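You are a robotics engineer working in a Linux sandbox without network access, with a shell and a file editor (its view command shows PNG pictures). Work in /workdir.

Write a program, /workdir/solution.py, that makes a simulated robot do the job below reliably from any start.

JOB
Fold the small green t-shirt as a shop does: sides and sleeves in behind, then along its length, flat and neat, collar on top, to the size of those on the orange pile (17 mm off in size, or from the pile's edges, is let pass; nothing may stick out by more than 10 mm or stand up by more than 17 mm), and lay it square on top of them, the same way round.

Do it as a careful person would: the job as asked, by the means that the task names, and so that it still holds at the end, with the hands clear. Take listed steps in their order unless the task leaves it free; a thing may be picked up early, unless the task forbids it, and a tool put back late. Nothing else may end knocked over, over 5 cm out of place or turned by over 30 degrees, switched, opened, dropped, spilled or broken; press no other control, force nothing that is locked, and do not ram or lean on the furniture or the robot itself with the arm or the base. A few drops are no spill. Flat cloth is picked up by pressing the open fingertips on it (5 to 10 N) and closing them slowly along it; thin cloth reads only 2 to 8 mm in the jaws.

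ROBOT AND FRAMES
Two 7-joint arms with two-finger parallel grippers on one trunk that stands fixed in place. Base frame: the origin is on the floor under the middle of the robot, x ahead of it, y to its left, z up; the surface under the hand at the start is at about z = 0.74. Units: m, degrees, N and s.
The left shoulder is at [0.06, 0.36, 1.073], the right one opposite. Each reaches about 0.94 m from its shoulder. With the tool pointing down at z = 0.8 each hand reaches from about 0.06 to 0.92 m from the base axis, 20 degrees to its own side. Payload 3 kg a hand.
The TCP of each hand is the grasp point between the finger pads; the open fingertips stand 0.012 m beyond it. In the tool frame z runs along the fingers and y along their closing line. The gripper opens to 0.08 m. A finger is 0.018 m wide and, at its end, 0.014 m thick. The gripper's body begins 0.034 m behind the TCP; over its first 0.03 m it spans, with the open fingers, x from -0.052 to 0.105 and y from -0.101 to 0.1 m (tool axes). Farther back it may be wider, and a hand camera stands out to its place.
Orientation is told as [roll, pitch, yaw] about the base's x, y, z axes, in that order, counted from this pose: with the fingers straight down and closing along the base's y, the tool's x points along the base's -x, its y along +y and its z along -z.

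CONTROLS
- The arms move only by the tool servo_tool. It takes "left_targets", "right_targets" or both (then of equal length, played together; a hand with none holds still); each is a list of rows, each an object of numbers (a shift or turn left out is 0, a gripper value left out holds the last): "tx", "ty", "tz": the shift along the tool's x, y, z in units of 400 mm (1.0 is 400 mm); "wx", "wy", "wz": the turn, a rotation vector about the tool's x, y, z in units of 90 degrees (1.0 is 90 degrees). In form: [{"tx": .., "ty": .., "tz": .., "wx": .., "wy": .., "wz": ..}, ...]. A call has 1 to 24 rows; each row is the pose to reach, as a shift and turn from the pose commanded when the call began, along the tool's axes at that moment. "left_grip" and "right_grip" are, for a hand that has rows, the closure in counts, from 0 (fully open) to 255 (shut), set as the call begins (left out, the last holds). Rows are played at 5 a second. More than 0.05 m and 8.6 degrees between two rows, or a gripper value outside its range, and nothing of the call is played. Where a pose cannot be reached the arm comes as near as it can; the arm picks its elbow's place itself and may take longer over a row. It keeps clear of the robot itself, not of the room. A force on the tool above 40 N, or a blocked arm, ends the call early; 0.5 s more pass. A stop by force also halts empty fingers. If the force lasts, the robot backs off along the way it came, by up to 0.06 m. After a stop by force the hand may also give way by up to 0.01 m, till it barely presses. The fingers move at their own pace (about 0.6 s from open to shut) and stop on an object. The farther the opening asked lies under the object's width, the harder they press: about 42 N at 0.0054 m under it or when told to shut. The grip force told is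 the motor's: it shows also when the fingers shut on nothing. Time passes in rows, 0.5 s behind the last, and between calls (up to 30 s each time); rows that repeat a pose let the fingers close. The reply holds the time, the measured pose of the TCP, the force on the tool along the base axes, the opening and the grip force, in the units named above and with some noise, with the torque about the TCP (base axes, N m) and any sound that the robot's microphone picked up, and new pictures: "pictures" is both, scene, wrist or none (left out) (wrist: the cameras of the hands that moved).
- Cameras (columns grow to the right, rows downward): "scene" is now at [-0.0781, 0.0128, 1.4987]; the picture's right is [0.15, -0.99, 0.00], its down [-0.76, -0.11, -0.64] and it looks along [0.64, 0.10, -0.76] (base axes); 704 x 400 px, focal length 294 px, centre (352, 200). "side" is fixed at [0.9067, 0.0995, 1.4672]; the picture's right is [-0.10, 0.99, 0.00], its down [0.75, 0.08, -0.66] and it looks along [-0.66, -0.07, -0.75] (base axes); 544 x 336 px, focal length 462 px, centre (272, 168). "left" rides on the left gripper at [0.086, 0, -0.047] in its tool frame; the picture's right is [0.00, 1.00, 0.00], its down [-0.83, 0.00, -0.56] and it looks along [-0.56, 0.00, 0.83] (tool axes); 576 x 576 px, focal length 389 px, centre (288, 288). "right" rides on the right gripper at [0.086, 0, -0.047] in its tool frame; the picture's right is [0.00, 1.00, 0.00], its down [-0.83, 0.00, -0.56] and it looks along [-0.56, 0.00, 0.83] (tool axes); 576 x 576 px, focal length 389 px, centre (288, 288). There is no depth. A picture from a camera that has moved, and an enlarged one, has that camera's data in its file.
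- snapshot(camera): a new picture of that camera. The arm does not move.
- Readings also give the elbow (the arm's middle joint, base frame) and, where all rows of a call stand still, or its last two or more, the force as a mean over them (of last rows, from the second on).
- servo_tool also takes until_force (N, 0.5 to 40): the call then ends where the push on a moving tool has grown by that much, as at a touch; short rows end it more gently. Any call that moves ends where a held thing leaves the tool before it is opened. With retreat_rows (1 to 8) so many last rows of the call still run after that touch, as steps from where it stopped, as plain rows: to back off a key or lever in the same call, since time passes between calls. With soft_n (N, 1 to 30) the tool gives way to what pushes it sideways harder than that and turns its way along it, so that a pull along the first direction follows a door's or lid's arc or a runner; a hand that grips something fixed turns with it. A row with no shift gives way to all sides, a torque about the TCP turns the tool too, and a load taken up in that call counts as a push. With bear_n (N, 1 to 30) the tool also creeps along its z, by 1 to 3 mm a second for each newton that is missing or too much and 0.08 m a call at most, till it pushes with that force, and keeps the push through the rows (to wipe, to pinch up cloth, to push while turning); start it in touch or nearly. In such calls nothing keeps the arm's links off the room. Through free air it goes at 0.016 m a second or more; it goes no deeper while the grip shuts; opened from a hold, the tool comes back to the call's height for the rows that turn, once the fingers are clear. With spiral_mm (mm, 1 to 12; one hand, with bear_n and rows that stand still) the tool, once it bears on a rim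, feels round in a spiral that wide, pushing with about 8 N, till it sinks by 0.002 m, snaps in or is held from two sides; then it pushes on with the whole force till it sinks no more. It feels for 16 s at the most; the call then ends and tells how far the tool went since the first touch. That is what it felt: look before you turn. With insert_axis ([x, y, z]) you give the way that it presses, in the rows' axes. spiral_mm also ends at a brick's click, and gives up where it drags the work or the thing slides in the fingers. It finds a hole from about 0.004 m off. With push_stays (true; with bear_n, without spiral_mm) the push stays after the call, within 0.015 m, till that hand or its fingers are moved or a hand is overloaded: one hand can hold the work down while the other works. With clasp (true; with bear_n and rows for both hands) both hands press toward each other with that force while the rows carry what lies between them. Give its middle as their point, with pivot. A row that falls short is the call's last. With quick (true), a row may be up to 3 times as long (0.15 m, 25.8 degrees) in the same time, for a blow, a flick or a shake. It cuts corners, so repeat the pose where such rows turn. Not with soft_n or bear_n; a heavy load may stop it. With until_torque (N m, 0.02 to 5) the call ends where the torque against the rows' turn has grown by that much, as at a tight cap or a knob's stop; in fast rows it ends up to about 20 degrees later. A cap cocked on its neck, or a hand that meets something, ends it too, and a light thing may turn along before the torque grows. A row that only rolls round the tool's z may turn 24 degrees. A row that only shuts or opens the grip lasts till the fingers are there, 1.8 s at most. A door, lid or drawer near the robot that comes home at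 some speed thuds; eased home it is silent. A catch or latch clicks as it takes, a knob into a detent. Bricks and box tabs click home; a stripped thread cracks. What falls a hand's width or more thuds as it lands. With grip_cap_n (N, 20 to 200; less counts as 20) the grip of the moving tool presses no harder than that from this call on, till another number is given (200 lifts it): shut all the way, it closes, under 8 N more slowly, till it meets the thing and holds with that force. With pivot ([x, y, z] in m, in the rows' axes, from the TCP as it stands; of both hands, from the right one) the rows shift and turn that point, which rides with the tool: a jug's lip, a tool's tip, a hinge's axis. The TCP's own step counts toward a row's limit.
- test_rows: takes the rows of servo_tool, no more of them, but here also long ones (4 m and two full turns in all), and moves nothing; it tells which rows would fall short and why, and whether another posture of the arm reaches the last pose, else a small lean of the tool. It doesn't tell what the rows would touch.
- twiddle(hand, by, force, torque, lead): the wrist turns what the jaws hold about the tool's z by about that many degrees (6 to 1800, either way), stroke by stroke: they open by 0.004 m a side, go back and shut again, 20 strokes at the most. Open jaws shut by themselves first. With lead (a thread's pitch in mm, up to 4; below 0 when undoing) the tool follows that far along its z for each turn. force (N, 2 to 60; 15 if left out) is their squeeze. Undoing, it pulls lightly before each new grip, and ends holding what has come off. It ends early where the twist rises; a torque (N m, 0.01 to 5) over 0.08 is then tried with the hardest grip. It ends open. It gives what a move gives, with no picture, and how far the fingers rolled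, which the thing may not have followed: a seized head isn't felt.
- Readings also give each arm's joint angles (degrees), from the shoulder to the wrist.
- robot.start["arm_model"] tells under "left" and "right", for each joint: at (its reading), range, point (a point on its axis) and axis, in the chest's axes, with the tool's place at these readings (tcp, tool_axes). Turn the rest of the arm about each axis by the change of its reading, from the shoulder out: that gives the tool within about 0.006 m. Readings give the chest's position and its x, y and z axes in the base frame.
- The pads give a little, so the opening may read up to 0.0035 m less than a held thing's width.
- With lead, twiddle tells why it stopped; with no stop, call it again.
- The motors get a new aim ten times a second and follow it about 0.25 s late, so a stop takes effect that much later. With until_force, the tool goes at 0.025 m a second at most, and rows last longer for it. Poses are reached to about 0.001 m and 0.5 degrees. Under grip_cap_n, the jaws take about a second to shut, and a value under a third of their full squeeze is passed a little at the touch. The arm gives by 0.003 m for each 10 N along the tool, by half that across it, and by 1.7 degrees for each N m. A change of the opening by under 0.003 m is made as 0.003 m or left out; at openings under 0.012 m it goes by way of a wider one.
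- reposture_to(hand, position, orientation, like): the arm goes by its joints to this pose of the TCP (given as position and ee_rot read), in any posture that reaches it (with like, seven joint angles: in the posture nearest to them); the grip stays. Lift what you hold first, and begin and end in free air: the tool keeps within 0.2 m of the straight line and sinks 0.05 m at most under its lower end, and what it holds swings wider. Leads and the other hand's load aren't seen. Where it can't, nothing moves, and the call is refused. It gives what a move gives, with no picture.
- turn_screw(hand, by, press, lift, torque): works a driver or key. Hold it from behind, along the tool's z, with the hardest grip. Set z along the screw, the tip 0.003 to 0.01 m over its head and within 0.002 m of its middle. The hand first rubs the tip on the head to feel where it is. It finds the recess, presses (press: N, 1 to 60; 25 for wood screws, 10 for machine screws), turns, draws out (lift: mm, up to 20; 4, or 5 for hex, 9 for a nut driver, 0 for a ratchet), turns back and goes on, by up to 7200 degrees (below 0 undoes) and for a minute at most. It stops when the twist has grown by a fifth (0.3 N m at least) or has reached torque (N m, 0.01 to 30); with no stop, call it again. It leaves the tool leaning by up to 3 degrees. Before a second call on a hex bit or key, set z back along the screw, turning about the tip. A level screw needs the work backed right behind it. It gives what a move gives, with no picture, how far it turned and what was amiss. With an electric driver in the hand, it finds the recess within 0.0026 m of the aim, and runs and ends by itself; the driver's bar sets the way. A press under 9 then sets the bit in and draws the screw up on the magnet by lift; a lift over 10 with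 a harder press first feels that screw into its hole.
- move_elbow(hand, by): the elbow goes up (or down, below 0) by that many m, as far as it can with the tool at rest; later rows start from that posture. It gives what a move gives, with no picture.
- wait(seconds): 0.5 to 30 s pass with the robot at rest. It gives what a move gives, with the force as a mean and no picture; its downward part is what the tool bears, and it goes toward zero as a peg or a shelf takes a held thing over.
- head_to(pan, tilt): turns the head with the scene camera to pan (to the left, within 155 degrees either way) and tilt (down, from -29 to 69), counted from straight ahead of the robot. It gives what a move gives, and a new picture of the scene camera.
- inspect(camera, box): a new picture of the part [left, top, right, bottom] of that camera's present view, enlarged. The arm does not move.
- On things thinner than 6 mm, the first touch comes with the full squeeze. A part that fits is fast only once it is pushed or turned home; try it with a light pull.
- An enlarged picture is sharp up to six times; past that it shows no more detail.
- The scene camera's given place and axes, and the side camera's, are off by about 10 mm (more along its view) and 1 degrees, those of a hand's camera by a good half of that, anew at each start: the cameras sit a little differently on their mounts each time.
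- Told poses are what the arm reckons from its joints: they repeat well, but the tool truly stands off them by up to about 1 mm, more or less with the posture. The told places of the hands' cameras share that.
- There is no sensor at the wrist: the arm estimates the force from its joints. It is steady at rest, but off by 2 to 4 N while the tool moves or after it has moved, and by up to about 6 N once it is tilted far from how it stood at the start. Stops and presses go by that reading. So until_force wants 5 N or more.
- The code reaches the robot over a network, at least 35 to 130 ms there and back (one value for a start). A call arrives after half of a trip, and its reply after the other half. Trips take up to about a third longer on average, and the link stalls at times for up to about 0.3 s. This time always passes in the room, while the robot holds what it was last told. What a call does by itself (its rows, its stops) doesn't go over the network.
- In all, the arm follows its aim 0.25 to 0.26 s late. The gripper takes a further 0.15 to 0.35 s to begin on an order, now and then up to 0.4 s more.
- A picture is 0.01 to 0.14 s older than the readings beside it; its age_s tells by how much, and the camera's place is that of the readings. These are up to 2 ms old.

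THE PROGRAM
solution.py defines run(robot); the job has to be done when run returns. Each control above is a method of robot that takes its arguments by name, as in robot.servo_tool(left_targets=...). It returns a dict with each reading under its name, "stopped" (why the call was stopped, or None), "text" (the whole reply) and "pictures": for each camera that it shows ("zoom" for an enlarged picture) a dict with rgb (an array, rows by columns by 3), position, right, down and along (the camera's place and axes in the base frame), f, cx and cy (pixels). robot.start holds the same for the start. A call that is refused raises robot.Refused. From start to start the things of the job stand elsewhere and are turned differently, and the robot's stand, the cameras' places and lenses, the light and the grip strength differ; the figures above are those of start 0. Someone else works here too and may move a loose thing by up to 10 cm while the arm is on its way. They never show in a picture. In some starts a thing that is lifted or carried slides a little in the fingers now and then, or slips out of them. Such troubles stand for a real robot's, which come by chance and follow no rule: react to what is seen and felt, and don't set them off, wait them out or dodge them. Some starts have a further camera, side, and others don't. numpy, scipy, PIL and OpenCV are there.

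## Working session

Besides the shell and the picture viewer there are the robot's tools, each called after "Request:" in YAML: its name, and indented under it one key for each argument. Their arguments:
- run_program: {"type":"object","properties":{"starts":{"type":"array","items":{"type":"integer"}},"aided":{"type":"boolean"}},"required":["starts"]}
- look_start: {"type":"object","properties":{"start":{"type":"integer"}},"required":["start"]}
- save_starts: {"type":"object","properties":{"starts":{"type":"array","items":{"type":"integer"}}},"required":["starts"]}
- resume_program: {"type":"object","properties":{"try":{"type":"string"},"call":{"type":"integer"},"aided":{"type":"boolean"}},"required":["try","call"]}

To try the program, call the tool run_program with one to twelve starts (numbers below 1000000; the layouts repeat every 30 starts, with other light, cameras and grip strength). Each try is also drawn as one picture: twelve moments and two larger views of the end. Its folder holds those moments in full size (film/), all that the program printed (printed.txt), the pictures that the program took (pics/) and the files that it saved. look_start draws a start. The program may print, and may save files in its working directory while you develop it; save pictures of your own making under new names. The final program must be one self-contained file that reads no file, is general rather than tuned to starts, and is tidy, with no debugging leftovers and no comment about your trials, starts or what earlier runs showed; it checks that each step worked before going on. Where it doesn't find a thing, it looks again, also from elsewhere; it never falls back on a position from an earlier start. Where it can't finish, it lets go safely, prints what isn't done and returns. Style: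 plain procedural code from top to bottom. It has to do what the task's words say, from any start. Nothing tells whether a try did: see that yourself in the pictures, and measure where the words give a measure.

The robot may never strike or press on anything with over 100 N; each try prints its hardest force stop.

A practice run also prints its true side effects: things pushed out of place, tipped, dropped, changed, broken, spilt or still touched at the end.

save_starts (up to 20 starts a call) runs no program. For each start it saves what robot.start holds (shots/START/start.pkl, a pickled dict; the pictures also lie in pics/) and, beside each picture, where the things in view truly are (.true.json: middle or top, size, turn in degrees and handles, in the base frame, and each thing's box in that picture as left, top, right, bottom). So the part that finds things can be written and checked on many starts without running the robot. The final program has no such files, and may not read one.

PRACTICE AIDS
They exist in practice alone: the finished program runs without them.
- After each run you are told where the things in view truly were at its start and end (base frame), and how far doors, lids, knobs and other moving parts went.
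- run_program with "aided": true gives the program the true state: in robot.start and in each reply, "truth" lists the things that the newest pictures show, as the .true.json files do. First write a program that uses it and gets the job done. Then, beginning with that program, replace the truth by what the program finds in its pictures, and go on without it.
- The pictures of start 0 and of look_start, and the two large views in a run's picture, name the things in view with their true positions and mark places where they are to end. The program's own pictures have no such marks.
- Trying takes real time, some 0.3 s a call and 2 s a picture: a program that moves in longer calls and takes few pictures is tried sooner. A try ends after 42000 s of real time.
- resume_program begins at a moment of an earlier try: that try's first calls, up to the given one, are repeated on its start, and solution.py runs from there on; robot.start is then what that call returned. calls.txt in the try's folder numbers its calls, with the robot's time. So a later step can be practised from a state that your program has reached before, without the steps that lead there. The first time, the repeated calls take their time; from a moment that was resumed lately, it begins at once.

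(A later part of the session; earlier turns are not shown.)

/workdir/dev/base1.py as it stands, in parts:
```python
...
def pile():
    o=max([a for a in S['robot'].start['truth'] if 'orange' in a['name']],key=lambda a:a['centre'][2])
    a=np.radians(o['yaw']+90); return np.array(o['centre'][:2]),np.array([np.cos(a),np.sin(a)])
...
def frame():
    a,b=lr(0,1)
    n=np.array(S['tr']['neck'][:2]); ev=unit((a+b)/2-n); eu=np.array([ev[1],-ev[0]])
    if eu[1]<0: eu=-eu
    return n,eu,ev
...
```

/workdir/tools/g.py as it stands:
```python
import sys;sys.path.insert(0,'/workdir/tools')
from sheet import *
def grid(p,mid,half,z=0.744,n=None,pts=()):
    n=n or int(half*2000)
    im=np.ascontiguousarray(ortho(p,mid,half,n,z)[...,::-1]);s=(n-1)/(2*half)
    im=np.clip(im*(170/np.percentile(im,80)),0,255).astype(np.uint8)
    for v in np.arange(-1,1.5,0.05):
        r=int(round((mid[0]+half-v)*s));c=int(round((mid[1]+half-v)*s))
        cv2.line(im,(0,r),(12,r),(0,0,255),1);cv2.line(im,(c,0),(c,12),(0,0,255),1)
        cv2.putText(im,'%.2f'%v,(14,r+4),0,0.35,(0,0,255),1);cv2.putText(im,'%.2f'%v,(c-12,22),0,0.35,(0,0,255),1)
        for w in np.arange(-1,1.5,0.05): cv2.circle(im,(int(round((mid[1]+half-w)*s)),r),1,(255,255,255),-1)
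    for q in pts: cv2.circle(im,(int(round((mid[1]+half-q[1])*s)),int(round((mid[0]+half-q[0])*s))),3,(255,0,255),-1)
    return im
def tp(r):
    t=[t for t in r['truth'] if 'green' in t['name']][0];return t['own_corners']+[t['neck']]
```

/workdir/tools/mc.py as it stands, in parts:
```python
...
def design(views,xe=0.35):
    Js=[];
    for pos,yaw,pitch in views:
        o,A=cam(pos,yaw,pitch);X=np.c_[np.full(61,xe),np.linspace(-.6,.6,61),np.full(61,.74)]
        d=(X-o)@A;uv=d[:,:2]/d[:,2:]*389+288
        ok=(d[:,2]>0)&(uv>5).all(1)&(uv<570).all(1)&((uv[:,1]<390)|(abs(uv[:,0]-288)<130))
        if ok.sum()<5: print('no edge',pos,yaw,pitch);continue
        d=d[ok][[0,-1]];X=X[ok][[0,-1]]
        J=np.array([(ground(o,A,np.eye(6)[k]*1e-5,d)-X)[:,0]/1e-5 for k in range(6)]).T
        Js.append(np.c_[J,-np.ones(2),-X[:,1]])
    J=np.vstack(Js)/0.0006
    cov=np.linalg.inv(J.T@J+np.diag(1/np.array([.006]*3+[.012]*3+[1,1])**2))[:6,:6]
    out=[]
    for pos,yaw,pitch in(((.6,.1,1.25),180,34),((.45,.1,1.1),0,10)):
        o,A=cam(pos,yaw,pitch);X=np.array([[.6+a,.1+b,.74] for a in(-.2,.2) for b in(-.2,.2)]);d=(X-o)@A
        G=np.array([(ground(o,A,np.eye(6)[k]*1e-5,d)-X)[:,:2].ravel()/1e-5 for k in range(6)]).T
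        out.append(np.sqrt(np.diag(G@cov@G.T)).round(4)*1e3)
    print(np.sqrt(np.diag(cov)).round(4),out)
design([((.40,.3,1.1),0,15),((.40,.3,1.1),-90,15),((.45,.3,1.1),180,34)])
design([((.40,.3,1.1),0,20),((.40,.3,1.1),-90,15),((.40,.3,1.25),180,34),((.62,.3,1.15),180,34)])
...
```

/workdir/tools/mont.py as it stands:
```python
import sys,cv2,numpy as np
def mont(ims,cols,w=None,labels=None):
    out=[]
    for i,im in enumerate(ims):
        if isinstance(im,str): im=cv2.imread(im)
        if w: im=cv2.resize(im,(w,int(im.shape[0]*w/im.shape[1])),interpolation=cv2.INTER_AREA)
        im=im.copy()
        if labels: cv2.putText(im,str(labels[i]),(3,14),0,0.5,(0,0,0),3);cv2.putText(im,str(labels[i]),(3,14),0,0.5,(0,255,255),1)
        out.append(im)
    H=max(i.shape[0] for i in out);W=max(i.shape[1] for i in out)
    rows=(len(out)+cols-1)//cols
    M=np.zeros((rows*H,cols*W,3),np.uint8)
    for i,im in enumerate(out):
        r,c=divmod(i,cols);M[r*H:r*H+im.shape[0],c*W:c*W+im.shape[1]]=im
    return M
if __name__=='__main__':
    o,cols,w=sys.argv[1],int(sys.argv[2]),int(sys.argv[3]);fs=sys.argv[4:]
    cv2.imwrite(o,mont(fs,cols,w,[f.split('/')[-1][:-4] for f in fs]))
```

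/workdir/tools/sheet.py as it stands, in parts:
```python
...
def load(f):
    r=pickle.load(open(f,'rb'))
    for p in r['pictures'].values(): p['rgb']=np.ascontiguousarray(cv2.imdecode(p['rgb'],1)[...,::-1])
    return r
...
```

View /workdir/view/a.png

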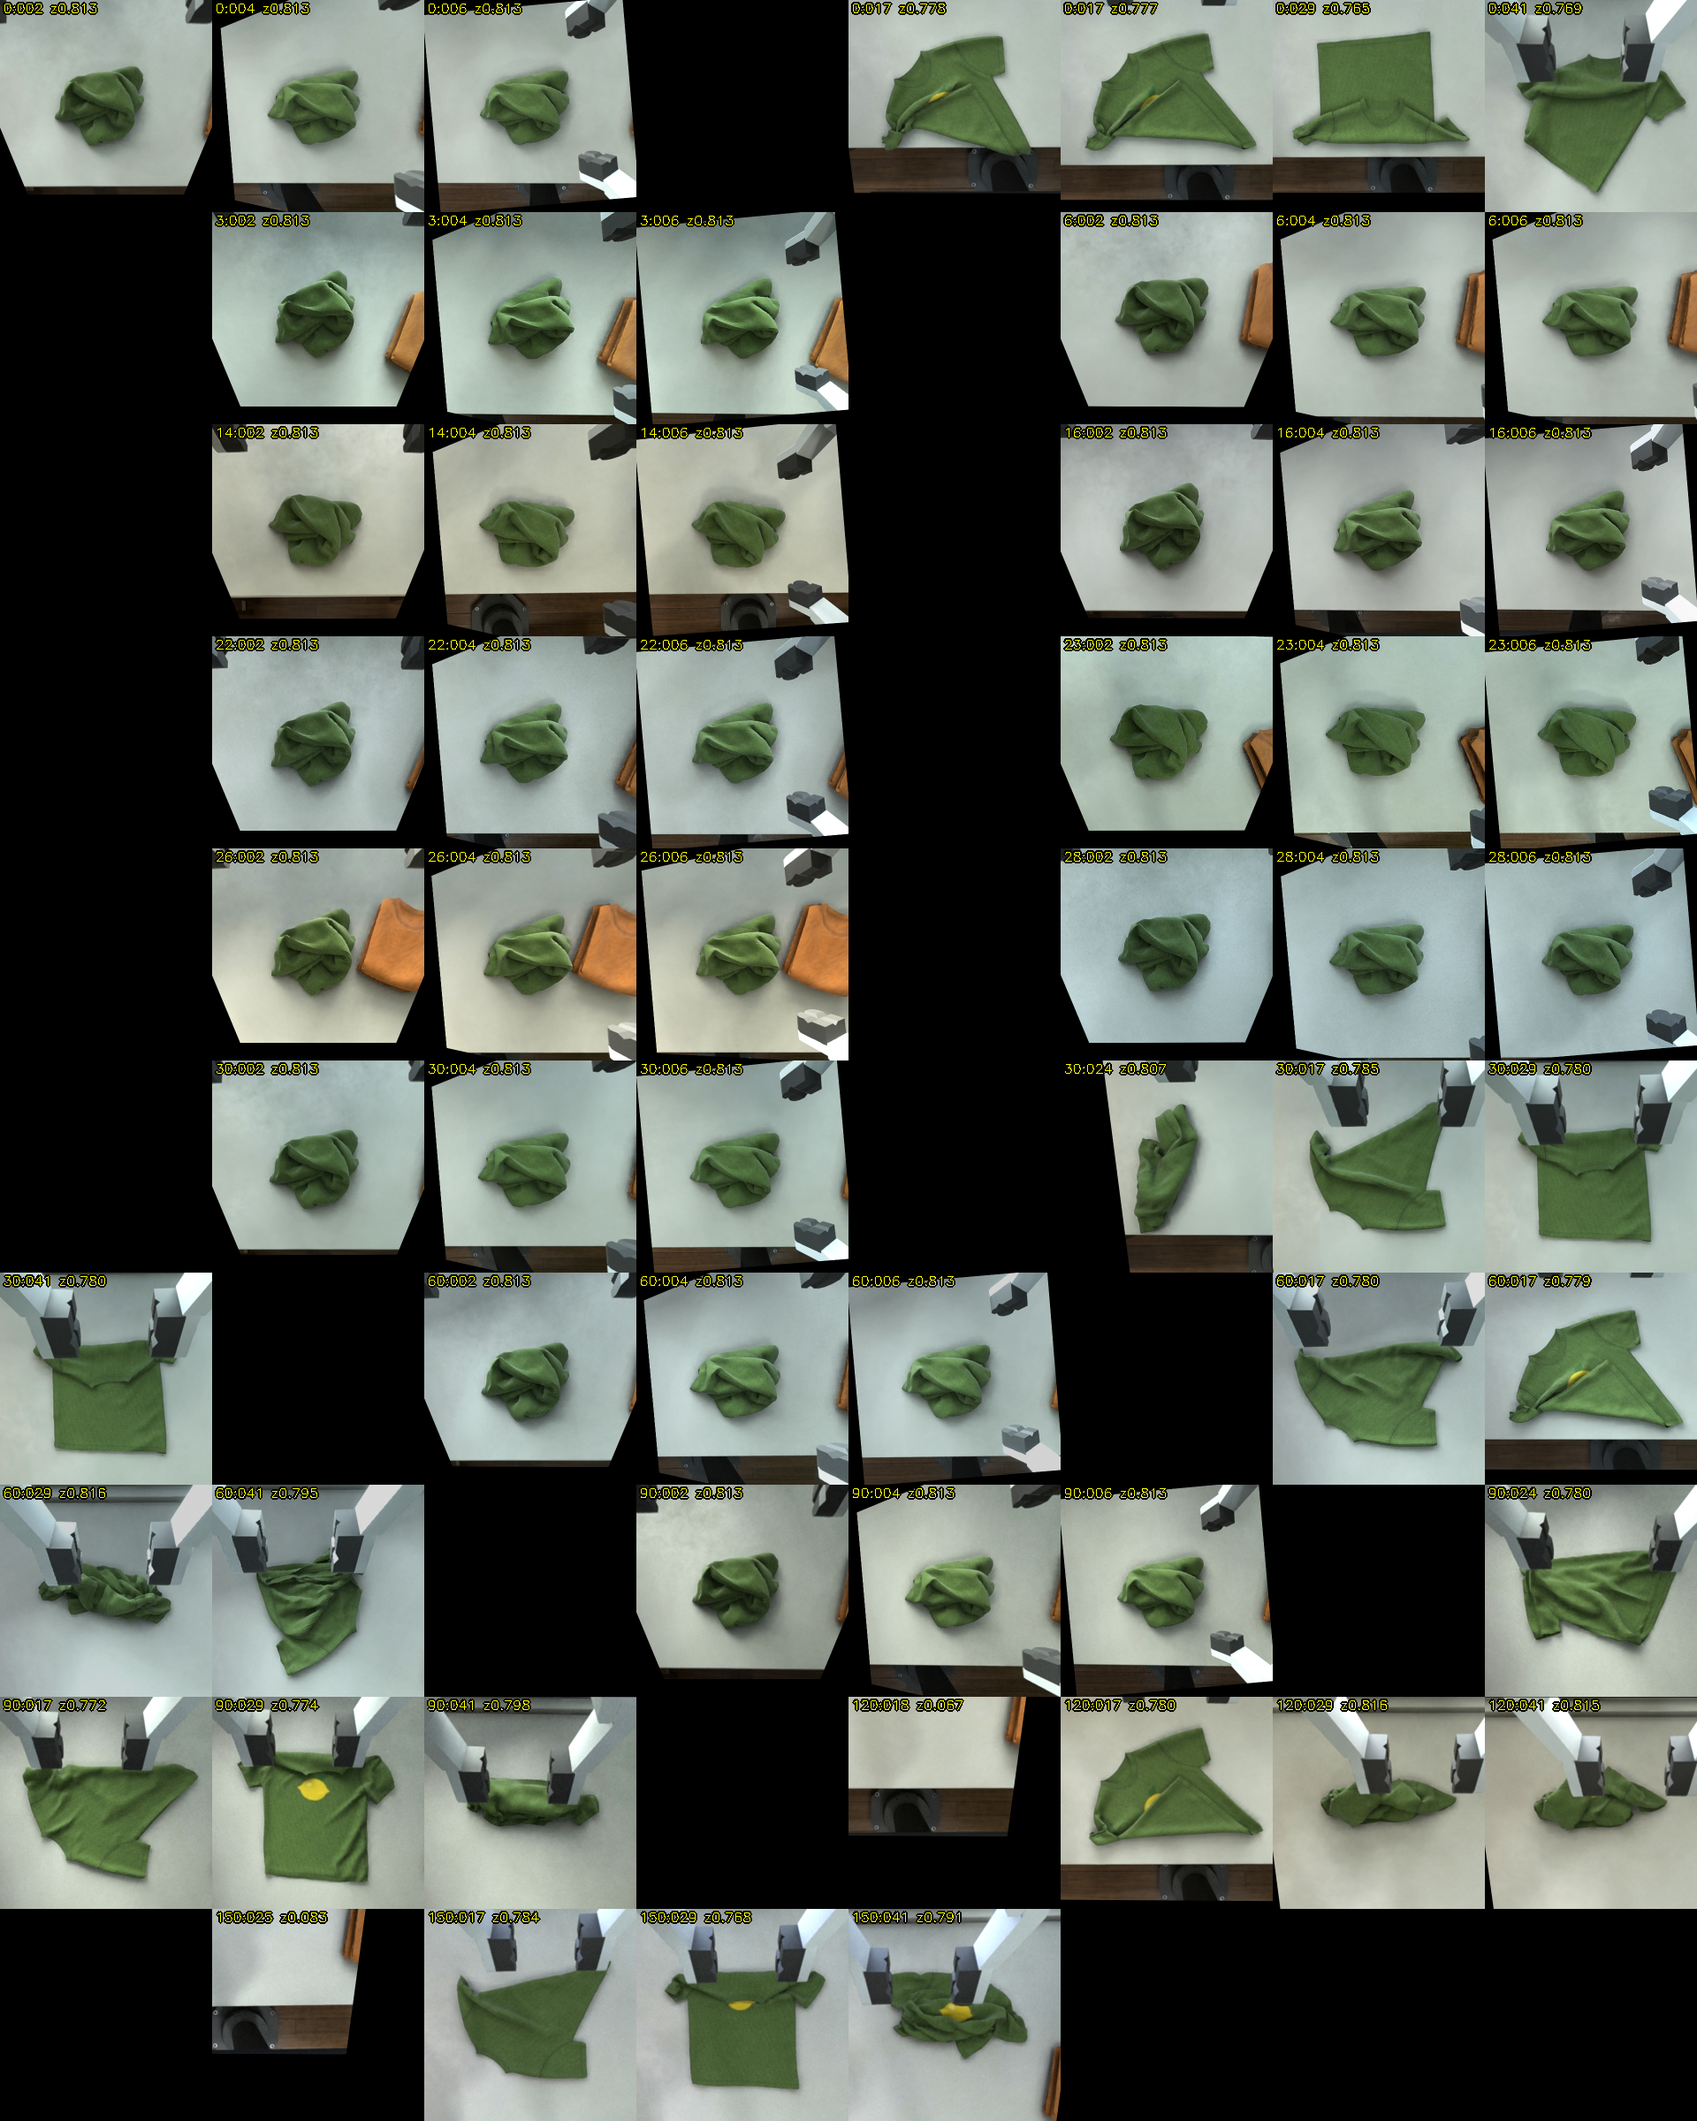

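```bash
cd /workdir; cat > /tmp/mc2.py <<'E'
src=open('/workdir/tools/mc.py').read().split('design([')[0]
exec(src.replace("((.6,.1,1.25),180,34),((.45,.1,1.1),0,10)","((.62,.1,1.2),0,24),((.62,-.1,1.2),0,24)"))
for xe in(.24,.35,.52):
    x=max(xe+.12,.44)
    print(xe)
    design([((x+.05,.15,1.15),0,24),((x,.15,1.15),-60,24),((x,.15,1.15),-120,24),((x,.15,1.0),180,34),((x+.15,.15,1.15),180,34)],xe)
    design([((x+.05,.15,1.2),0,24),((x,.15,0.98),0,34),((x,.15,1.15),-70,15),((x+.12,.15,1.1),-110,20),((x-.04,.15,0.98),180,24),((x+.12,.15,1.15),180,34)],xe)
E
python /tmp/mc2.py; python - <<'E'
import json,numpy as np
xe=[.315,.31,.24,.27,.30,.37,.45,.33,.42,.42,.39,.41,.27,.37,.52,.37,.29,.33,.33,.43,.36,.31,.30,.31,.37,.38,.40,.30,.41,.39]
import glob
for k in range(30):
    th={}
    for f in glob.glob(f'/workdir/shots/{k}/pics/*.true.json'):
        for t in json.load(open(f))['things']: th[(t['name'],round(t['centre'][2],2))]=t
    o=sorted([t for t in th.values() if 'orange' in t['name']],key=lambda t:-t['centre'][2]); g=[t for t in th.values() if 'green' in t['name']][0]
    c=np.array(o[0]['centre'][:2]);a=np.radians(o[0]['yaw']+90);e=np.array([np.cos(a),np.sin(a)]);f=np.array([-e[1],e[0]])
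    S=np.array([.06,.36])
    print(k,xe[k],c,'yaw %.0f'%np.degrees(a),'off',(np.array(o[1]['centre'][:2])-c).round(3),o[1]['yaw']-o[0]['yaw'],'D %.2f'%np.linalg.norm(c+.11*e+.08*f-S),'d %.2f'%np.linalg.norm(c-.1*e+.08*f-S),'heap',g['centre'][:2],len(o),o[0]['size'])
E
```

```text
0.24
no edge (0.49, 0.15, 1.15) 0 24
no edge (0.44, 0.15, 1.0) 180 34
no edge (0.59, 0.15, 1.15) 180 34
[0.0058 0.0037 0.0057 0.0069 0.0102 0.0102] [array([4. , 6.5, 4. , 7.6, 2.8, 7.3, 3.4, 9.5]), array([ 3. ,  6.1,  6. , 11.2,  2.4,  7.4,  5.1, 13.6])]
no edge (0.49, 0.15, 1.2) 0 24
no edge (0.44, 0.15, 0.98) 0 34
no edge (0.56, 0.15, 1.1) -110 20
no edge (0.56, 0.15, 1.15) 180 34
[0.0052 0.0046 0.0058 0.0072 0.0101 0.0103] [array([ 6.4,  6.5,  6. , 10.3,  4.8,  6.9,  5.3, 12.5]), array([ 5.6,  5.3,  7.3, 18. ,  4.6,  6.9,  6.6, 20.7])]
0.35
[0.0017 0.0016 0.0034 0.003  0.0027 0.0038] [array([2.7, 2.8, 2.4, 1.2, 0.9, 2.8, 1.3, 1.4]), array([2.4, 1.3, 2.8, 2.9, 0.8, 1.7, 2. , 2.5])]
[0.0012 0.0008 0.0016 0.0018 0.0027 0.003 ] [array([1.3, 1.1, 1.6, 1.7, 0.7, 1.1, 0.7, 2.3]), array([1.2, 0.8, 2.2, 2.9, 0.4, 1.3, 1.2, 3.6])]
0.52
[0.0017 0.0016 0.0034 0.003  0.0027 0.0038] [array([2.7, 2.8, 2.4, 1.2, 0.9, 2.8, 1.3, 1.4]), array([2.4, 1.3, 2.8, 2.9, 0.8, 1.7, 2. , 2.5])]
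[0.0012 0.0008 0.0016 0.0018 0.0027 0.003 ] [array([1.3, 1.1, 1.6, 1.7, 0.7, 1.1, 0.7, 2.3]), array([1.2, 0.8, 2.2, 2.9, 0.4, 1.3, 1.2, 3.6])]
0 0.315 [ 0.535 -0.307] yaw -11 off [ 0.01  -0.002] -2.0 D 0.85 d 0.69 heap [0.542, 0.08] 2 [0.189, 0.229, 0.021]
1 0.31 [ 0.634 -0.336] yaw -3 off [0.01 0.  ] -3.0 D 0.93 d 0.78 heap [0.579, -0.043] 2 [0.189, 0.229, 0.021]
2 0.24 [ 0.602 -0.403] yaw -32 off [0.008 0.003] -3.0 D 1.01 d 0.81 heap [0.533, -0.029] 2 [0.189, 0.229, 0.021]
3 0.27 [ 0.487 -0.376] yaw -23 off [0.009 0.004] -2.0 D 0.90 d 0.72 heap [0.55, -0.066] 2 [0.189, 0.229, 0.021]
4 0.3 [ 0.646 -0.263] yaw 18 off [0.009 0.011] -3.0 D 0.84 d 0.74 heap [0.553, -0.028] 2 [0.189, 0.229, 0.021]
5 0.37 [ 0.595 -0.357] yaw -24 off [0.009 0.005] -2.0 D 0.96 d 0.77 heap [0.644, 0.123] 2 [0.189, 0.229, 0.021]
6 0.45 [ 0.702 -0.459] yaw -10 off [ 0.01  -0.002] -3.0 D 1.08 d 0.91 heap [0.697, -0.148] 2 [0.189, 0.229, 0.021]
7 0.33 [ 0.599 -0.429] yaw 13 off [0.01  0.012] -3.0 D 0.93 d 0.85 heap [0.638, -0.091] 2 [0.189, 0.229, 0.021]
8 0.42 [ 0.707 -0.413] yaw -17 off [0.009 0.001] -2.0 D 1.06 d 0.88 heap [0.706, -0.067] 2 [0.189, 0.229, 0.021]
9 0.42 [ 0.652 -0.337] yaw -15 off [0.01 0.  ] -3.0 D 0.97 d 0.79 heap [0.701, -0.05] 2 [0.189, 0.229, 0.021]
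10 0.39 [ 0.615 -0.415] yaw -11 off [ 0.01  -0.001] -3.0 D 0.99 d 0.83 heap [0.714, -0.056] 2 [0.189, 0.229, 0.021]
11 0.41 [ 0.622 -0.247] yaw -4 off [ 0.01  -0.001] -2.0 D 0.86 d 0.70 heap [0.633, 0.043] 2 [0.189, 0.229, 0.021]
12 0.27 [ 0.583 -0.32 ] yaw 20 off [0.009 0.009] -3.0 D 0.82 d 0.75 heap [0.511, 0.076] 2 [0.189, 0.229, 0.021]
13 0.37 [ 0.614 -0.349] yaw 19 off [0.008 0.01 ] -2.0 D 0.87 d 0.79 heap [0.626, -0.091] 2 [0.189, 0.229, 0.021]
14 0.52 [ 0.8   -0.365] yaw -14 off [0.01 0.  ] -3.0 D 1.10 d 0.91 heap [0.703, 0.077] 2 [0.189, 0.229, 0.021]
15 0.37 [ 0.549 -0.254] yaw 9 off [0.011 0.012] -3.0 D 0.78 d 0.67 heap [0.657, 0.093] 2 [0.189, 0.229, 0.021]
16 0.29 [ 0.49  -0.471] yaw -18 off [0.009 0.001] -3.0 D 0.97 d 0.81 heap [0.501, -0.029] 2 [0.189, 0.229, 0.021]
17 0.33 [ 0.614 -0.423] yaw 21 off [0.009 0.008] -2.0 D 0.92 d 0.86 heap [0.608, 0.034] 2 [0.189, 0.229, 0.021]
18 0.33 [ 0.565 -0.301] yaw -28 off [0.009 0.004] -2.0 D 0.91 d 0.71 heap [0.619, 0.004] 2 [0.189, 0.229, 0.021]
19 0.43 [ 0.738 -0.346] yaw -15 off [0.01 0.  ] -2.0 D 1.04 d 0.85 heap [0.704, -0.02] 2 [0.189, 0.229, 0.021]
20 0.36 [ 0.573 -0.389] yaw -22 off [0.009 0.004] -3.0 D 0.96 d 0.78 heap [0.62, -0.098] 2 [0.189, 0.229, 0.021]
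21 0.31 [ 0.653 -0.415] yaw 1 off [0.01  0.004] -2.0 D 0.99 d 0.85 heap [0.545, -0.045] 2 [0.189, 0.229, 0.021]
22 0.3 [ 0.513 -0.409] yaw -24 off [0.009 0.005] -3.0 D 0.94 d 0.76 heap [0.581, -0.039] 2 [0.189, 0.229, 0.021]
23 0.31 [ 0.521 -0.227] yaw 22 off [0.008 0.008] -3.0 D 0.71 d 0.65 heap [0.585, 0.115] 2 [0.189, 0.229, 0.021]
24 0.37 [ 0.663 -0.304] yaw -10 off [ 0.009 -0.002] -3.0 D 0.94 d 0.77 heap [0.69, -0.08] 2 [0.189, 0.229, 0.021]
25 0.38 [ 0.704 -0.413] yaw 4 off [0.013 0.007] -2.0 D 1.01 d 0.88 heap [0.711, -0.141] 2 [0.189, 0.229, 0.021]
26 0.4 [ 0.713 -0.23 ] yaw -20 off [0.01  0.003] -3.0 D 0.96 d 0.76 heap [0.702, -0.003] 2 [0.189, 0.229, 0.021]
27 0.3 [ 0.591 -0.334] yaw 27 off [0.007 0.005] -3.0 D 0.82 d 0.78 heap [0.579, 0.03] 2 [0.189, 0.229, 0.021]
28 0.41 [ 0.644 -0.365] yaw 0 off [0.01  0.003] -3.0 D 0.95 d 0.81 heap [0.655, 0.026] 2 [0.189, 0.229, 0.021]
29 0.39 [ 0.671 -0.29 ] yaw -10 off [ 0.01  -0.002] -3.0 D 0.94 d 0.76 heap [0.679, 0.048] 2 [0.189, 0.229, 0.021]
```

```bash
cd /workdir; cat > /tmp/mc2.py <<'E'
src=open('/workdir/tools/mc.py').read().split('design([')[0]
exec(src.replace("((.6,.1,1.25),180,34),((.45,.1,1.1),0,10)","((.62,.1,1.2),0,24),((.62,-.1,1.2),0,24)"))
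xe=.3
V=lambda *a:[((xe+d,.0,z),y,p) for d,z,y,p in a]
design(V((.17,1.2,0,24),(.12,.98,0,34),(.12,1.15,-70,15),(.24,1.1,-110,20),(.08,.98,180,24),(.24,1.15,180,34)),xe)
design(V((.2,1.2,0,34),(.10,.95,0,34),(.10,1.1,-60,15),(.2,1.1,-120,15),(.08,.95,180,15),(.25,1.15,180,20)),xe)
design(V((.25,1.2,0,30),(.08,.95,0,34),(.10,1.1,-50,20),(.22,1.1,-90,20),(.05,1.1,-130,20),(.08,.93,180,10),(.28,1.1,180,15)),xe)
design(V((.25,1.2,0,30),(.08,.95,0,34),(.05,1.1,-90,20),(.25,1.1,-90,20),(.08,.93,180,10),(.28,1.1,180,15)),xe)
E
python /tmp/mc2.py; python - <<'E'
import sys;sys.path.insert(0,'/workdir/tools')
from g import *
ims=[]
for f in('011_start300/r028','007_start150/r017'):
    r=load(f'/workdir/runs/{f}.pkl');p=list(r['pictures'].values())[0];t=[t for t in r['truth'] if 'green' in t['name']][0]
    ims.append(grid(p,np.round(t['centre'][:2],2),0.27,n=760,pts=tp(r)));print(t)
cv2.imwrite('/workdir/view/a.png',np.hstack(ims))
E
```

```text
[0.0012 0.0008 0.0016 0.0018 0.0028 0.0031] [array([1.3, 1.1, 1.6, 1.6, 0.7, 1.1, 0.7, 2.3]), array([1.2, 0.8, 2.2, 2.9, 0.4, 1.4, 1.2, 3.6])]
[0.0011 0.001  0.0025 0.002  0.0037 0.0036] [array([1.9, 1.2, 2.1, 1.7, 0.9, 1.6, 1. , 2.4]), array([1.7, 0.7, 2.9, 3.3, 0.7, 1.5, 1.6, 3.9])]
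[0.0011 0.0005 0.0009 0.0012 0.0032 0.0033] [array([1. , 0.7, 1.2, 0.8, 0.6, 1.2, 0.8, 1.7]), array([0.6, 0.6, 2. , 1.7, 0.4, 1.2, 1.4, 2.6])]
[0.0011 0.0006 0.0012 0.0012 0.0033 0.0037] [array([1.3, 0.8, 1.2, 1.1, 0.6, 1.2, 1. , 2.3]), array([0.7, 0.7, 2.1, 2.3, 0.5, 1.5, 1.6, 3.5])]
{'name': 'small green t-shirt', 'centre': [0.594, 0.14, 0.743], 'corners': [[0.364, 0.286, 0.742], [0.371, -0.03, 0.743], [0.714, -0.093, 0.753], [0.7, 0.384, 0.746]], 'top_z': 0.759, 'own_corners': [[0.371, -0.03, 0.743], [0.368, 0.287, 0.751], [0.7, 0.384, 0.746], [0.721, -0.083, 0.755]], 'lies_open': 0.99, 'neck': [0.791, 0.151, 0.742]}
{'name': 'small green t-shirt', 'centre': [0.652, 0.189, 0.748], 'corners': [[0.543, 0.349, 0.742], [0.47, 0.032, 0.746], [0.798, -0.042, 0.751], [0.761, 0.381, 0.763]], 'top_z': 0.784, 'own_corners': [[0.596, 0.143, 0.742], [0.798, -0.042, 0.751], [0.469, 0.043, 0.748], [0.727, 0.395, 0.747]], 'lies_open': 0.62, 'neck': [0.523, 0.298, 0.742]}
```

View /workdir/view/a.png

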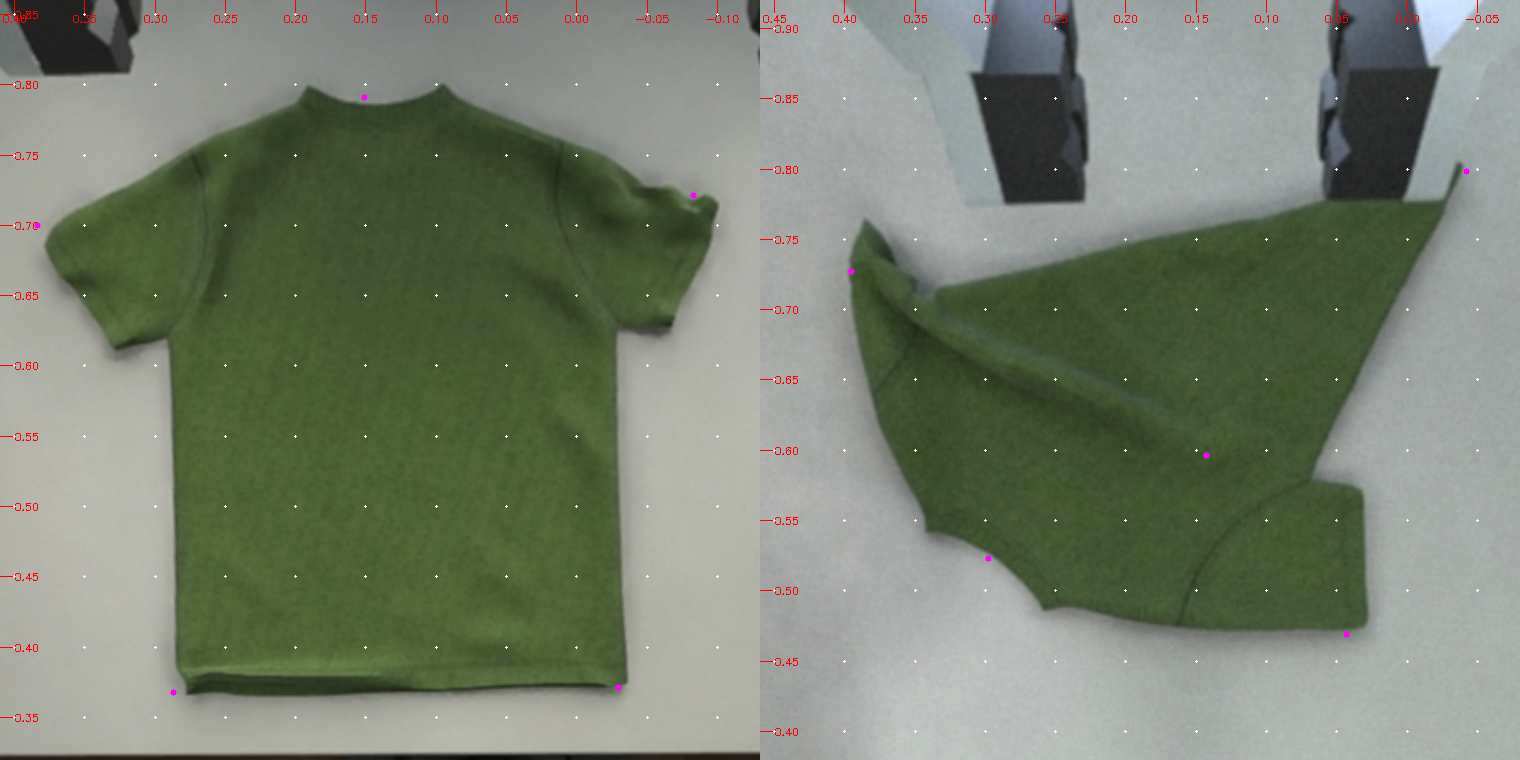

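```bash
mkdir -p /workdir/src; cd /workdir; cat > src/p1_head.py <<'E'
"""Fold the green t-shirt as a shop does and lay it on the orange pile.

The shirt is spread out face down, its sides and sleeves are folded in and its hem is folded up.
Both hands then take the packet by its fold and lay it, front up, on the pile. A pile that the left
hand cannot reach is slid nearer for that and slid back afterwards.

A pose is [x, y, z, yaw, lean x, lean y]; the lean tells where the fingers point, in degrees from
straight down. Places on the shirt are (u, v): u across it, v from the collar towards the hem.
"""
import cv2
import numpy as np
from scipy.ndimage import gaussian_filter1d, map_coordinates
from scipy.optimize import least_squares
from scipy.spatial import cKDTree
from scipy.spatial.transform import Rotation

HANDS = ("left", "right")
SIDE = {"left": 1, "right": -1}
OTHER = {"left": "right", "right": "left"}
SHOULDER = {hand: np.array([0.06, 0.36 * SIDE[hand], 1.073]) for hand in HANDS}
PARK = {hand: np.array([0.40, 0.47 * SIDE[hand], 1.05, -60 * SIDE[hand], 0, 0]) for hand in HANDS}
FINGERS_DOWN = np.diag([-1.0, 1.0, -1.0])
WRIST_NEAR, WRIST_FAR = 0.275, 0.685        # how far from its shoulder a wrist can be
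CAMERA = np.array([0.086, 0.0, -0.047])     # a hand camera's place in the tool frame
CAMERA_LEAN = 34.0
BODY_CORNERS = np.array([[x, s * y, -0.034] for s in (1, -1)
                         for x, y in ((-0.052, 0.02), (-0.032, 0.1), (0.032, 0.1), (0.105, 0.02))])
HAND_BALLS = np.array([[0, y, -0.066, 0.035] for y in (-0.07, -0.035, 0, 0.035, 0.07)]
                      + [[0.086, 0, -0.05, 0.025], [-0.035, 0, -0.05, 0.02],
                         [0, 0, -0.13, 0.048], [0, 0, -0.2, 0.05], [0, 0, -0.27, 0.05]])

TABLE = 0.74
TOUCH = TABLE + 0.012                       # the TCP's height with the fingertips on the table
PILE_HEIGHT = 0.042
MAP_ORIGIN, MAP_SHAPE, CELL = np.array([0.1, -0.75]), (1100, 1500), 0.001

# One half of the flat shirt's outline, from the middle of the collar to the middle of the hem.
HALF_OUTLINE = np.array([[0, 0.013], [0.027, 0.009], [0.049, 0], [0.060, 0.012], [0.132, 0.043],
                         [0.245, 0.106], [0.196, 0.189], [0.159, 0.179], [0.160, 0.427], [0, 0.427]])
HALF_WIDTH, LENGTH = HALF_OUTLINE[-2]

world = {}


class Setback(Exception):
    """A step did not work; the hands let go and the job is taken up from what is seen."""


# ---------------------------------------------------------------- plane geometry

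def unit(vector):
    return np.asarray(vector, float) / max(np.linalg.norm(vector), 1e-9)


def heading(vector):
    return np.degrees(np.arctan2(vector[1], vector[0]))


def toward(degrees):
    return np.array([np.cos(np.radians(degrees)), np.sin(np.radians(degrees))])


def left_of(vector):
    return np.array([-vector[1], vector[0]])


def wrap(degrees, middle=0.0):
    return (degrees - middle + 180) % 360 - 180 + middle


def as_complex(points):
    return points[..., 0] + 1j * points[..., 1]


def as_points(numbers):
    return np.stack([np.real(numbers), np.imag(numbers)], axis=-1)


E
cat > src/p2_move.py <<'E'
# ---------------------------------------------------------------- moving the hands

def make_pose(place, z, yaw, lean=(0, 0)):
    return np.array([place[0], place[1], z, yaw, lean[0], lean[1]], float)


def lean_rotation(lean):
    return Rotation.from_rotvec([lean[1], -lean[0], 0], degrees=True).as_matrix()


def tool_axes(pose):
    cos, sin = toward(pose[3])
    return lean_rotation(pose[4:]) @ np.array([[cos, -sin, 0], [sin, cos, 0], [0, 0, 1]]) @ FINGERS_DOWN


def pose_of(hand):
    reading = world["reading"]
    turn = Rotation.from_euler("xyz", reading[hand + "_ee_rot"], degrees=True).as_matrix()
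    fingers = -turn[:, 2]
    lean = unit(fingers[:2]) * np.degrees(np.arccos(np.clip(-fingers[2], -1, 1)))
    yaw = heading((lean_rotation(lean).T @ turn)[:, 0])
    return np.array([*reading[hand + "_position"], wrap(yaw, -70 * SIDE[hand]), *lean])


def shifted(pose, shift=(0, 0), up=0.0):
    return pose + [shift[0], shift[1], up, 0, 0, 0]


def wrist_of(hand, pose):
    fingers = tool_axes(pose)[:, 2]
    flange = pose[:3] - 0.207 * fingers
    home = SHOULDER[hand] - flange
    return flange + 0.088 * unit(home - (home @ fingers) * fingers)


def reaches(hand, pose):
    return WRIST_NEAR < np.linalg.norm(wrist_of(hand, pose) - SHOULDER[hand]) < WRIST_FAR


def leaned(hand, pose):
    """The pose with the least added lean that brings it into reach."""
    outward = pose[:2] - SHOULDER[hand][:2]
    way = unit(outward) * (1 if np.linalg.norm(outward) > 0.5 else -1)
    for degrees in range(0, 76, 2):
        tried = pose + [0, 0, 0, 0, *(way * degrees)]
        if reaches(hand, tried):
            break
    return tried


def lowest_corner(pose):
    return pose[2] + (BODY_CORNERS @ tool_axes(pose)[2]).min()


def arm_balls(hand, pose):
    """Balls (x, y, z, radius) that stand for the hand and the forearm."""
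    wrist = wrist_of(hand, pose)
    line = wrist - SHOULDER[hand]
    span = np.linalg.norm(line)
    along = (0.327 ** 2 - 0.393 ** 2 + span ** 2) / (2 * span)
    upward = unit([0, 0, 1] - line * line[2] / span ** 2)
    elbow = SHOULDER[hand] + line * along / span + upward * np.sqrt(max(0.327 ** 2 - along ** 2, 0))
    forearm = np.c_[np.linspace(wrist, elbow, 6), np.full(6, 0.05)]
    return np.vstack([np.c_[pose[:3] + HAND_BALLS[:, :3] @ tool_axes(pose).T, HAND_BALLS[:, 3]], forearm])


def gap_between(poses):
    left, right = (arm_balls(hand, poses[hand] if hand in poses else pose_of(hand)) for hand in HANDS)
    apart = np.linalg.norm(left[:, None, :3] - right[None, :, :3], axis=2)
    return (apart - left[:, None, 3] - right[None, :, 3]).min()


def steps_along(paths, step, turn):
    """Cuts the hands' paths into steps that are played together."""
    paths = {hand: np.vstack([pose_of(hand), path]) for hand, path in paths.items()}
    steps = []
    for leg in range(len(next(iter(paths.values()))) - 1):
        changes = [path[leg + 1] - path[leg] for path in paths.values()]
        count = int(max(max(np.linalg.norm(c[:3]) / step, np.linalg.norm(c[3:]) / turn) for c in changes)) + 1
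        for part in np.arange(1, count + 1) / count:
            steps.append({hand: path[leg] + part * (path[leg + 1] - path[leg]) for hand, path in paths.items()})
    return steps


def move(paths, step=0.04, turn=8.0, hold=0, opening=None, **options):
    """Plays a pose or a list of poses for each hand named, and checks that the hands got there."""
    steps = steps_along(paths, step, turn)
    steps += steps[-1:] * hold
    least_gap = min(0.0, gap_between({}) - 0.005)
    for poses in steps:
        if gap_between(poses) < least_gap:
            raise Setback("the hands would meet")
        if min(lowest_corner(pose) for pose in poses.values()) < TABLE + 0.003:
            raise Setback("a hand would strike the table")
    feeling = "until_force" in options or "bear_n" in options
    if opening is not None:
        options.update({hand + "_grip": int(round(255 * (1 - opening / 0.08))) for hand in paths})
    start = {hand: pose_of(hand) for hand in paths}
    for first in range(0, len(steps), 24):
        batch = steps[first:first + 24]
        for hand in paths:
            axes = tool_axes(start[hand])
            options[hand + "_targets"] = [
                dict(zip(("tx", "ty", "tz", "wx", "wy", "wz"), np.r_[
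                    axes.T @ (poses[hand][:3] - start[hand][:3]) / 0.4,
                    Rotation.from_matrix(axes.T @ tool_axes(poses[hand])).as_rotvec(degrees=True) / 90].tolist()))
                for poses in batch]
        try:
            reply = world["reading"] = world["robot"].servo_tool(**options)
        except world["robot"].Refused as refusal:
            raise Setback(f"a move was refused: {refusal}")
        if reply["stopped"] and "until_force" in options:
            break
        if reply["stopped"]:
            raise Setback(f"a move was stopped: {reply['stopped']}")
        start = batch[-1]
        if not feeling and any(np.linalg.norm(pose_of(h)[:3] - start[h][:3]) > 0.02 for h in paths):
            raise Setback("a hand fell short of its place")
    return reply


def stay(hands, **options):
    return move({hand: pose_of(hand) for hand in hands}, **options)


def travel(goals, opening=0.08):
    """Takes empty hands to their goals through free air; a hand with no goal is parked."""
    goals = {hand: goals.get(hand, PARK[hand]) for hand in HANDS}
    for spread in (0.0, 0.08, 0.16, 0.24):
        paths = {}
        for hand, goal in goals.items():
            ends = [shifted(pose, (0, spread * SIDE[hand]), max(0.0, 0.88 - pose[2])) for pose in (pose_of(hand), goal)]
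            paths[hand] = [leaned(hand, pose) for pose in np.linspace(*ends, 3)] + [goal]
        least_gap = min(0.03, gap_between({}) - 0.005, gap_between(goals) - 0.005)
        if all(gap_between(poses) > least_gap for poses in steps_along(paths, 0.05, 10)):
            break
    move(paths, step=0.08, turn=18, opening=opening, quick=True)


E
cat > src/p3_see.py <<'E'
# ---------------------------------------------------------------- seeing

def camera_frame(picture, mount):
    """The camera's place and axes, corrected for how it sits on its mount."""
    axes = np.array([picture["right"], picture["down"], picture["along"]]).T
    return picture["position"] + axes @ mount[:3], axes @ Rotation.from_rotvec(mount[3:]).as_matrix()


def to_pixels(picture, places, z):
    origin, axes = camera_frame(picture, picture["mount"])
    seen = (places - origin[:2]) @ axes[:2] + (z - origin[2]) * axes[2]
    return seen[..., :2] / np.maximum(seen[..., 2:], 1e-3) * picture["f"] + [picture["cx"] - 0.5, picture["cy"] - 0.5]


def to_places(picture, pixels, z, mount):
    origin, axes = camera_frame(picture, mount)
    rays = np.c_[(pixels - [picture["cx"] - 0.5, picture["cy"] - 0.5]) / picture["f"], np.ones(len(pixels))] @ axes.T
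    return origin[:2] + rays[:, :2] * (z - origin[2]) / rays[:, 2:]


def in_clear_view(pixels):
    """Which pixels lie in a hand camera's picture and not behind its open fingers."""
    across, down = np.abs(pixels[..., 0] - 288), pixels[..., 1]
    return (across < 284) & (down > 3) & (down < 572) & ((down < 375) | (across < 135))


def photograph(hand):
    return dict(world["robot"].snapshot(camera=hand)["pictures"][hand], mount=world["mount"][hand])


def viewpoint(hand, place, height):
    """The pose that holds a hand's camera over a place, looking straight down."""
    pose = make_pose(place, TABLE + height, -180 * SIDE[hand], (CAMERA_LEAN, 0))
    pose[:3] -= tool_axes(pose) @ CAMERA + [0.07 * height, 0, 0]
    while not reaches(hand, pose) and np.linalg.norm(pose[:2] - SHOULDER[hand][:2]) > 0.5:
        pose[:2] -= 0.01 * unit(pose[:2] - SHOULDER[hand][:2])
    return leaned(hand, pose)


def look_down(hand, place, height=0.52):
    travel({hand: viewpoint(hand, place, height)})
    return photograph(hand)


def colour_map(picture, z):
    """Masks of the table as seen from above, for things at height z: seen, green, yellow and orange."""
    places = MAP_ORIGIN + np.moveaxis(np.indices(MAP_SHAPE), 0, -1) * CELL
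    pixels = to_pixels(picture, places, z).astype(np.float32)
    image = cv2.remap(cv2.GaussianBlur(picture["rgb"], (0, 0), 0.7), pixels, None, cv2.INTER_LINEAR).astype(np.float32)
    depth = places[..., 0] - table_edge(places[..., 1])
    seen = in_clear_view(pixels) & (depth > -0.03) & (depth < 0.68)
    table = image[seen & (depth > 0.02) & (np.abs(places[..., 1]) < 0.5)][::17]
    brightness = table.min(axis=1)
    white = np.median(table[brightness >= np.percentile(brightness, 70)], axis=0)
    red, green, blue = np.moveaxis(image / white + 0.03, -1, 0)
    return {"seen": seen,
            "green": seen & (green > 1.07 * red) & (green > 1.2 * blue),
            "yellow": seen & (green > 2.0 * blue) & (green > 0.74 * red) & (red > 0.93 * green) & (red > 0.45),
            "orange": seen & (red > 1.35 * green) & (red > 2.0 * blue) & (red > 0.25) & (depth > 0.01) & (places[..., 1] < 0.3)}


def even_points(outline, spacing=0.003):
    """A closed outline as evenly spaced points that run anticlockwise, with their outward normals."""
    if cv2.contourArea(outline.astype(np.float32), oriented=True) < 0:
        outline = outline[::-1]
    ring = as_complex(np.vstack([outline, outline[:1]]))
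    run = np.r_[0, np.cumsum(np.abs(np.diff(ring)))]
    points = np.interp(np.arange(0, run[-1], spacing), run, ring)
    chords = np.roll(points, -2) - np.roll(points, 2)
    return as_points(points), as_points(-1j * chords / np.maximum(np.abs(chords), 1e-9))


def biggest_patch(mask, seen):
    """The outline, area and middle of a mask's biggest patch, or None."""
    mask = cv2.morphologyEx(mask.astype(np.uint8), cv2.MORPH_OPEN, np.ones((3, 3), np.uint8))
    mask = cv2.morphologyEx(mask, cv2.MORPH_CLOSE, np.ones((5, 5), np.uint8))
    contour = max(cv2.findContours(mask, cv2.RETR_EXTERNAL, cv2.CHAIN_APPROX_NONE)[0], key=cv2.contourArea, default=None)
    if contour is None or cv2.contourArea(contour) * CELL ** 2 < 0.004:
        return None
    filled = cv2.drawContours(np.zeros_like(mask), [contour], 0, 1, -1)
    outline = MAP_ORIGIN + gaussian_filter1d(contour[:, 0, ::-1].astype(float), 2, axis=0, mode="wrap") * CELL
    points, normals = even_points(outline)
    return {"points": points, "normals": normals, "mask": filled > 0, "area": filled.sum() * CELL ** 2,
            "middle": MAP_ORIGIN + np.argwhere(filled).mean(axis=0) * CELL,
            "whole": not (cv2.dilate(filled, np.ones((7, 7), np.uint8)) > seen).any()}


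def shirt_in(picture, z):
    colours = colour_map(picture, z)
    shirt = biggest_patch(colours["green"] | colours["yellow"], colours["seen"])
    if shirt:
        shirt["front_up"] = (colours["yellow"] & shirt["mask"]).sum() * CELL ** 2 > 0.0002
    return shirt


def table_edge(y):
    return world["edge"][0] + world["edge"][1] * y


E
cat > src/p4_fit.py <<'E'
# ---------------------------------------------------------------- reading the shirt's outline

def shirt_model():
    return even_points(np.vstack([HALF_OUTLINE, HALF_OUTLINE[-2:0:-1] * [-1, 1]]))


def matches(shirt, model, normals, turn, shift, within):
    """For model points placed by a turn and a shift: the nearest outline points and which of them fit."""
    distance, nearest = cKDTree(shirt["points"]).query(as_points(turn * model + shift))
    aligned = np.real(as_complex(shirt["normals"])[nearest] * np.conj(turn * normals)) > 0.8
    return nearest, aligned * np.exp(-0.5 * (distance / within) ** 4)


def fit_outline(shirt, weight):
    """Lays the flat shirt's outline on the seen one so that the weighted parts fit best.

    Gives the collar's place, the u and v axes, how well each model point fits and the weighted mean of that.
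    """
    model, normals = (as_complex(part) for part in shirt_model())
    seen = as_complex(shirt["points"])
    used = np.flatnonzero(weight)
    at_model, at_seen = (grid.ravel() for grid in np.meshgrid(used[::4], np.arange(0, len(seen), 2)))
    around = np.array([[-20], [-10], [0], [10], [20]])
    ours, theirs = model[(at_model + around) % len(model)], seen[(at_seen + around) % len(seen)]
    turn = ((theirs - theirs.mean(0)) * np.conj(ours - ours.mean(0))).sum(0)
    turn /= np.maximum(np.abs(turn), 1e-12)
    shift = theirs.mean(0) - turn * ours.mean(0)
    alike = np.argsort(np.abs(turn * ours + shift - theirs).max(0))[:4000]
    turn, shift, few = turn[alike, None], shift[alike, None], used[::4]
    scores = matches(shirt, model[few], normals[few], turn, shift, 0.012)[1] @ weight[few]
    fits = []
    for best in np.argsort(-scores)[:25]:
        t, s = turn[best, 0], shift[best, 0]
        for within in (0.015, 0.012, 0.01, 0.01, 0.008, 0.008):
            nearest, fit = matches(shirt, model, normals, t, s, within)
            share = fit * weight / max(fit @ weight, 1e-9)
            t = np.exp(1j * np.angle(share @ ((seen[nearest] - share @ seen[nearest]) * np.conj(model - share @ model))))
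            s = share @ seen[nearest] - t * (share @ model)
        fit = matches(shirt, model, normals, t, s, 0.009)[1]
        fits.append({"collar": as_points(s), "u": as_points(t), "v": as_points(1j * t), "fit": fit,
                     "score": fit @ weight / weight.sum()})
    return max(fits, key=lambda found: found["score"])


def read_outline(shirt):
    """Fits the whole shirt, its hem end and its collar end to the seen outline."""
    u, v = np.abs(shirt_model()[0]).T
    body = 1.0 * ((u < 0.135) | (v > 0.2))
    hem = (v > LENGTH - 0.08) * np.where(u > 0.11, 1.0, 0.5)
    top = (v < 0.2) * np.where(u < 0.075, 2.5, np.where(u < 0.135, 1.0, 0.3))
    return fit_outline(shirt, body), fit_outline(shirt, hem), fit_outline(shirt, top)


def on_shirt(frame, u, v):
    return frame["collar"] + u * frame["u"] + v * frame["v"]


def edge_from(patch, place, way, lane=0.008, reach=0.05):
    """How far it is from a place to the outline, going one way along a narrow lane."""
    ahead, aside = (patch["points"] - place) @ way, (patch["points"] - place) @ left_of(way)
    met = (np.abs(aside) < lane) & (np.abs(ahead) < reach) & (patch["normals"] @ way > 0)
    if not met.any():
        raise Setback("an edge of the shirt is not where it was expected")
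    return np.median(ahead[met])


E
cat > /tmp/t1.py <<'E'
import sys,glob,time;sys.path.insert(0,'/workdir/tools')
from sheet import load,mont
for f in('p1_head','p2_move','p3_see','p4_fit'): exec(open(f'/workdir/src/{f}.py').read())
world['edge']=(0.315,0)
ims=[];lab=[]
fs=sorted(glob.glob('/workdir/runs/00[678]_*/r*.pkl')+glob.glob('/workdir/runs/01[12]_*/r0[12]*.pkl'))
for f in fs:
    r=load(f)
    if 'left_position' in r: continue
    for c,p in r['pictures'].items():
        if c not in HANDS: continue
        p['mount']=np.zeros(6); t0=time.time()
        s=shirt_in(p,0.746)
        if not s or not s['whole']: continue
        fits=read_outline(s)
        pl=s['middle']+np.moveaxis(np.indices((300,300)),0,-1)*-0.002+0.3
        im=cv2.remap(p['rgb'],to_pixels(p,pl,0.746).astype(np.float32),None,1)[...,::-1].copy()
        px=lambda q:tuple(int(a) for a in((s['middle']+0.3-q)/0.002)[::-1])
        m=shirt_model()[0]
        k=0 if fits[0]['score']>0.75 else 1 if fits[1]['score']>0.7 else 2
        for q,w in zip(m,fits[k]['fit']): cv2.circle(im,px(on_shirt(fits[k],*q)),1 if w>.5 else 0,[(255,255,0),(0,0,255),(255,0,255)][k],-1)
        t=[t for t in r['truth'] if 'green' in t['name']][0]
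        e=np.linalg.norm(fits[2]['collar']-t['neck'][:2])
        ims.append(im);lab.append('%.2f %.2f %.2f e%.0f %s'%(*[a['score'] for a in fits],e*1000,'L'*int(s['front_up'])))
print(len(ims),time.time()-t0)
cv2.imwrite('/workdir/view/a.png',mont(ims[:48],8,230,lab[:48]));cv2.imwrite('/workdir/view/b.png',mont(ims[48:],8,230,lab[48:]))
E
python /tmp/t1.py
```

```text
74 0.5303053855895996
```

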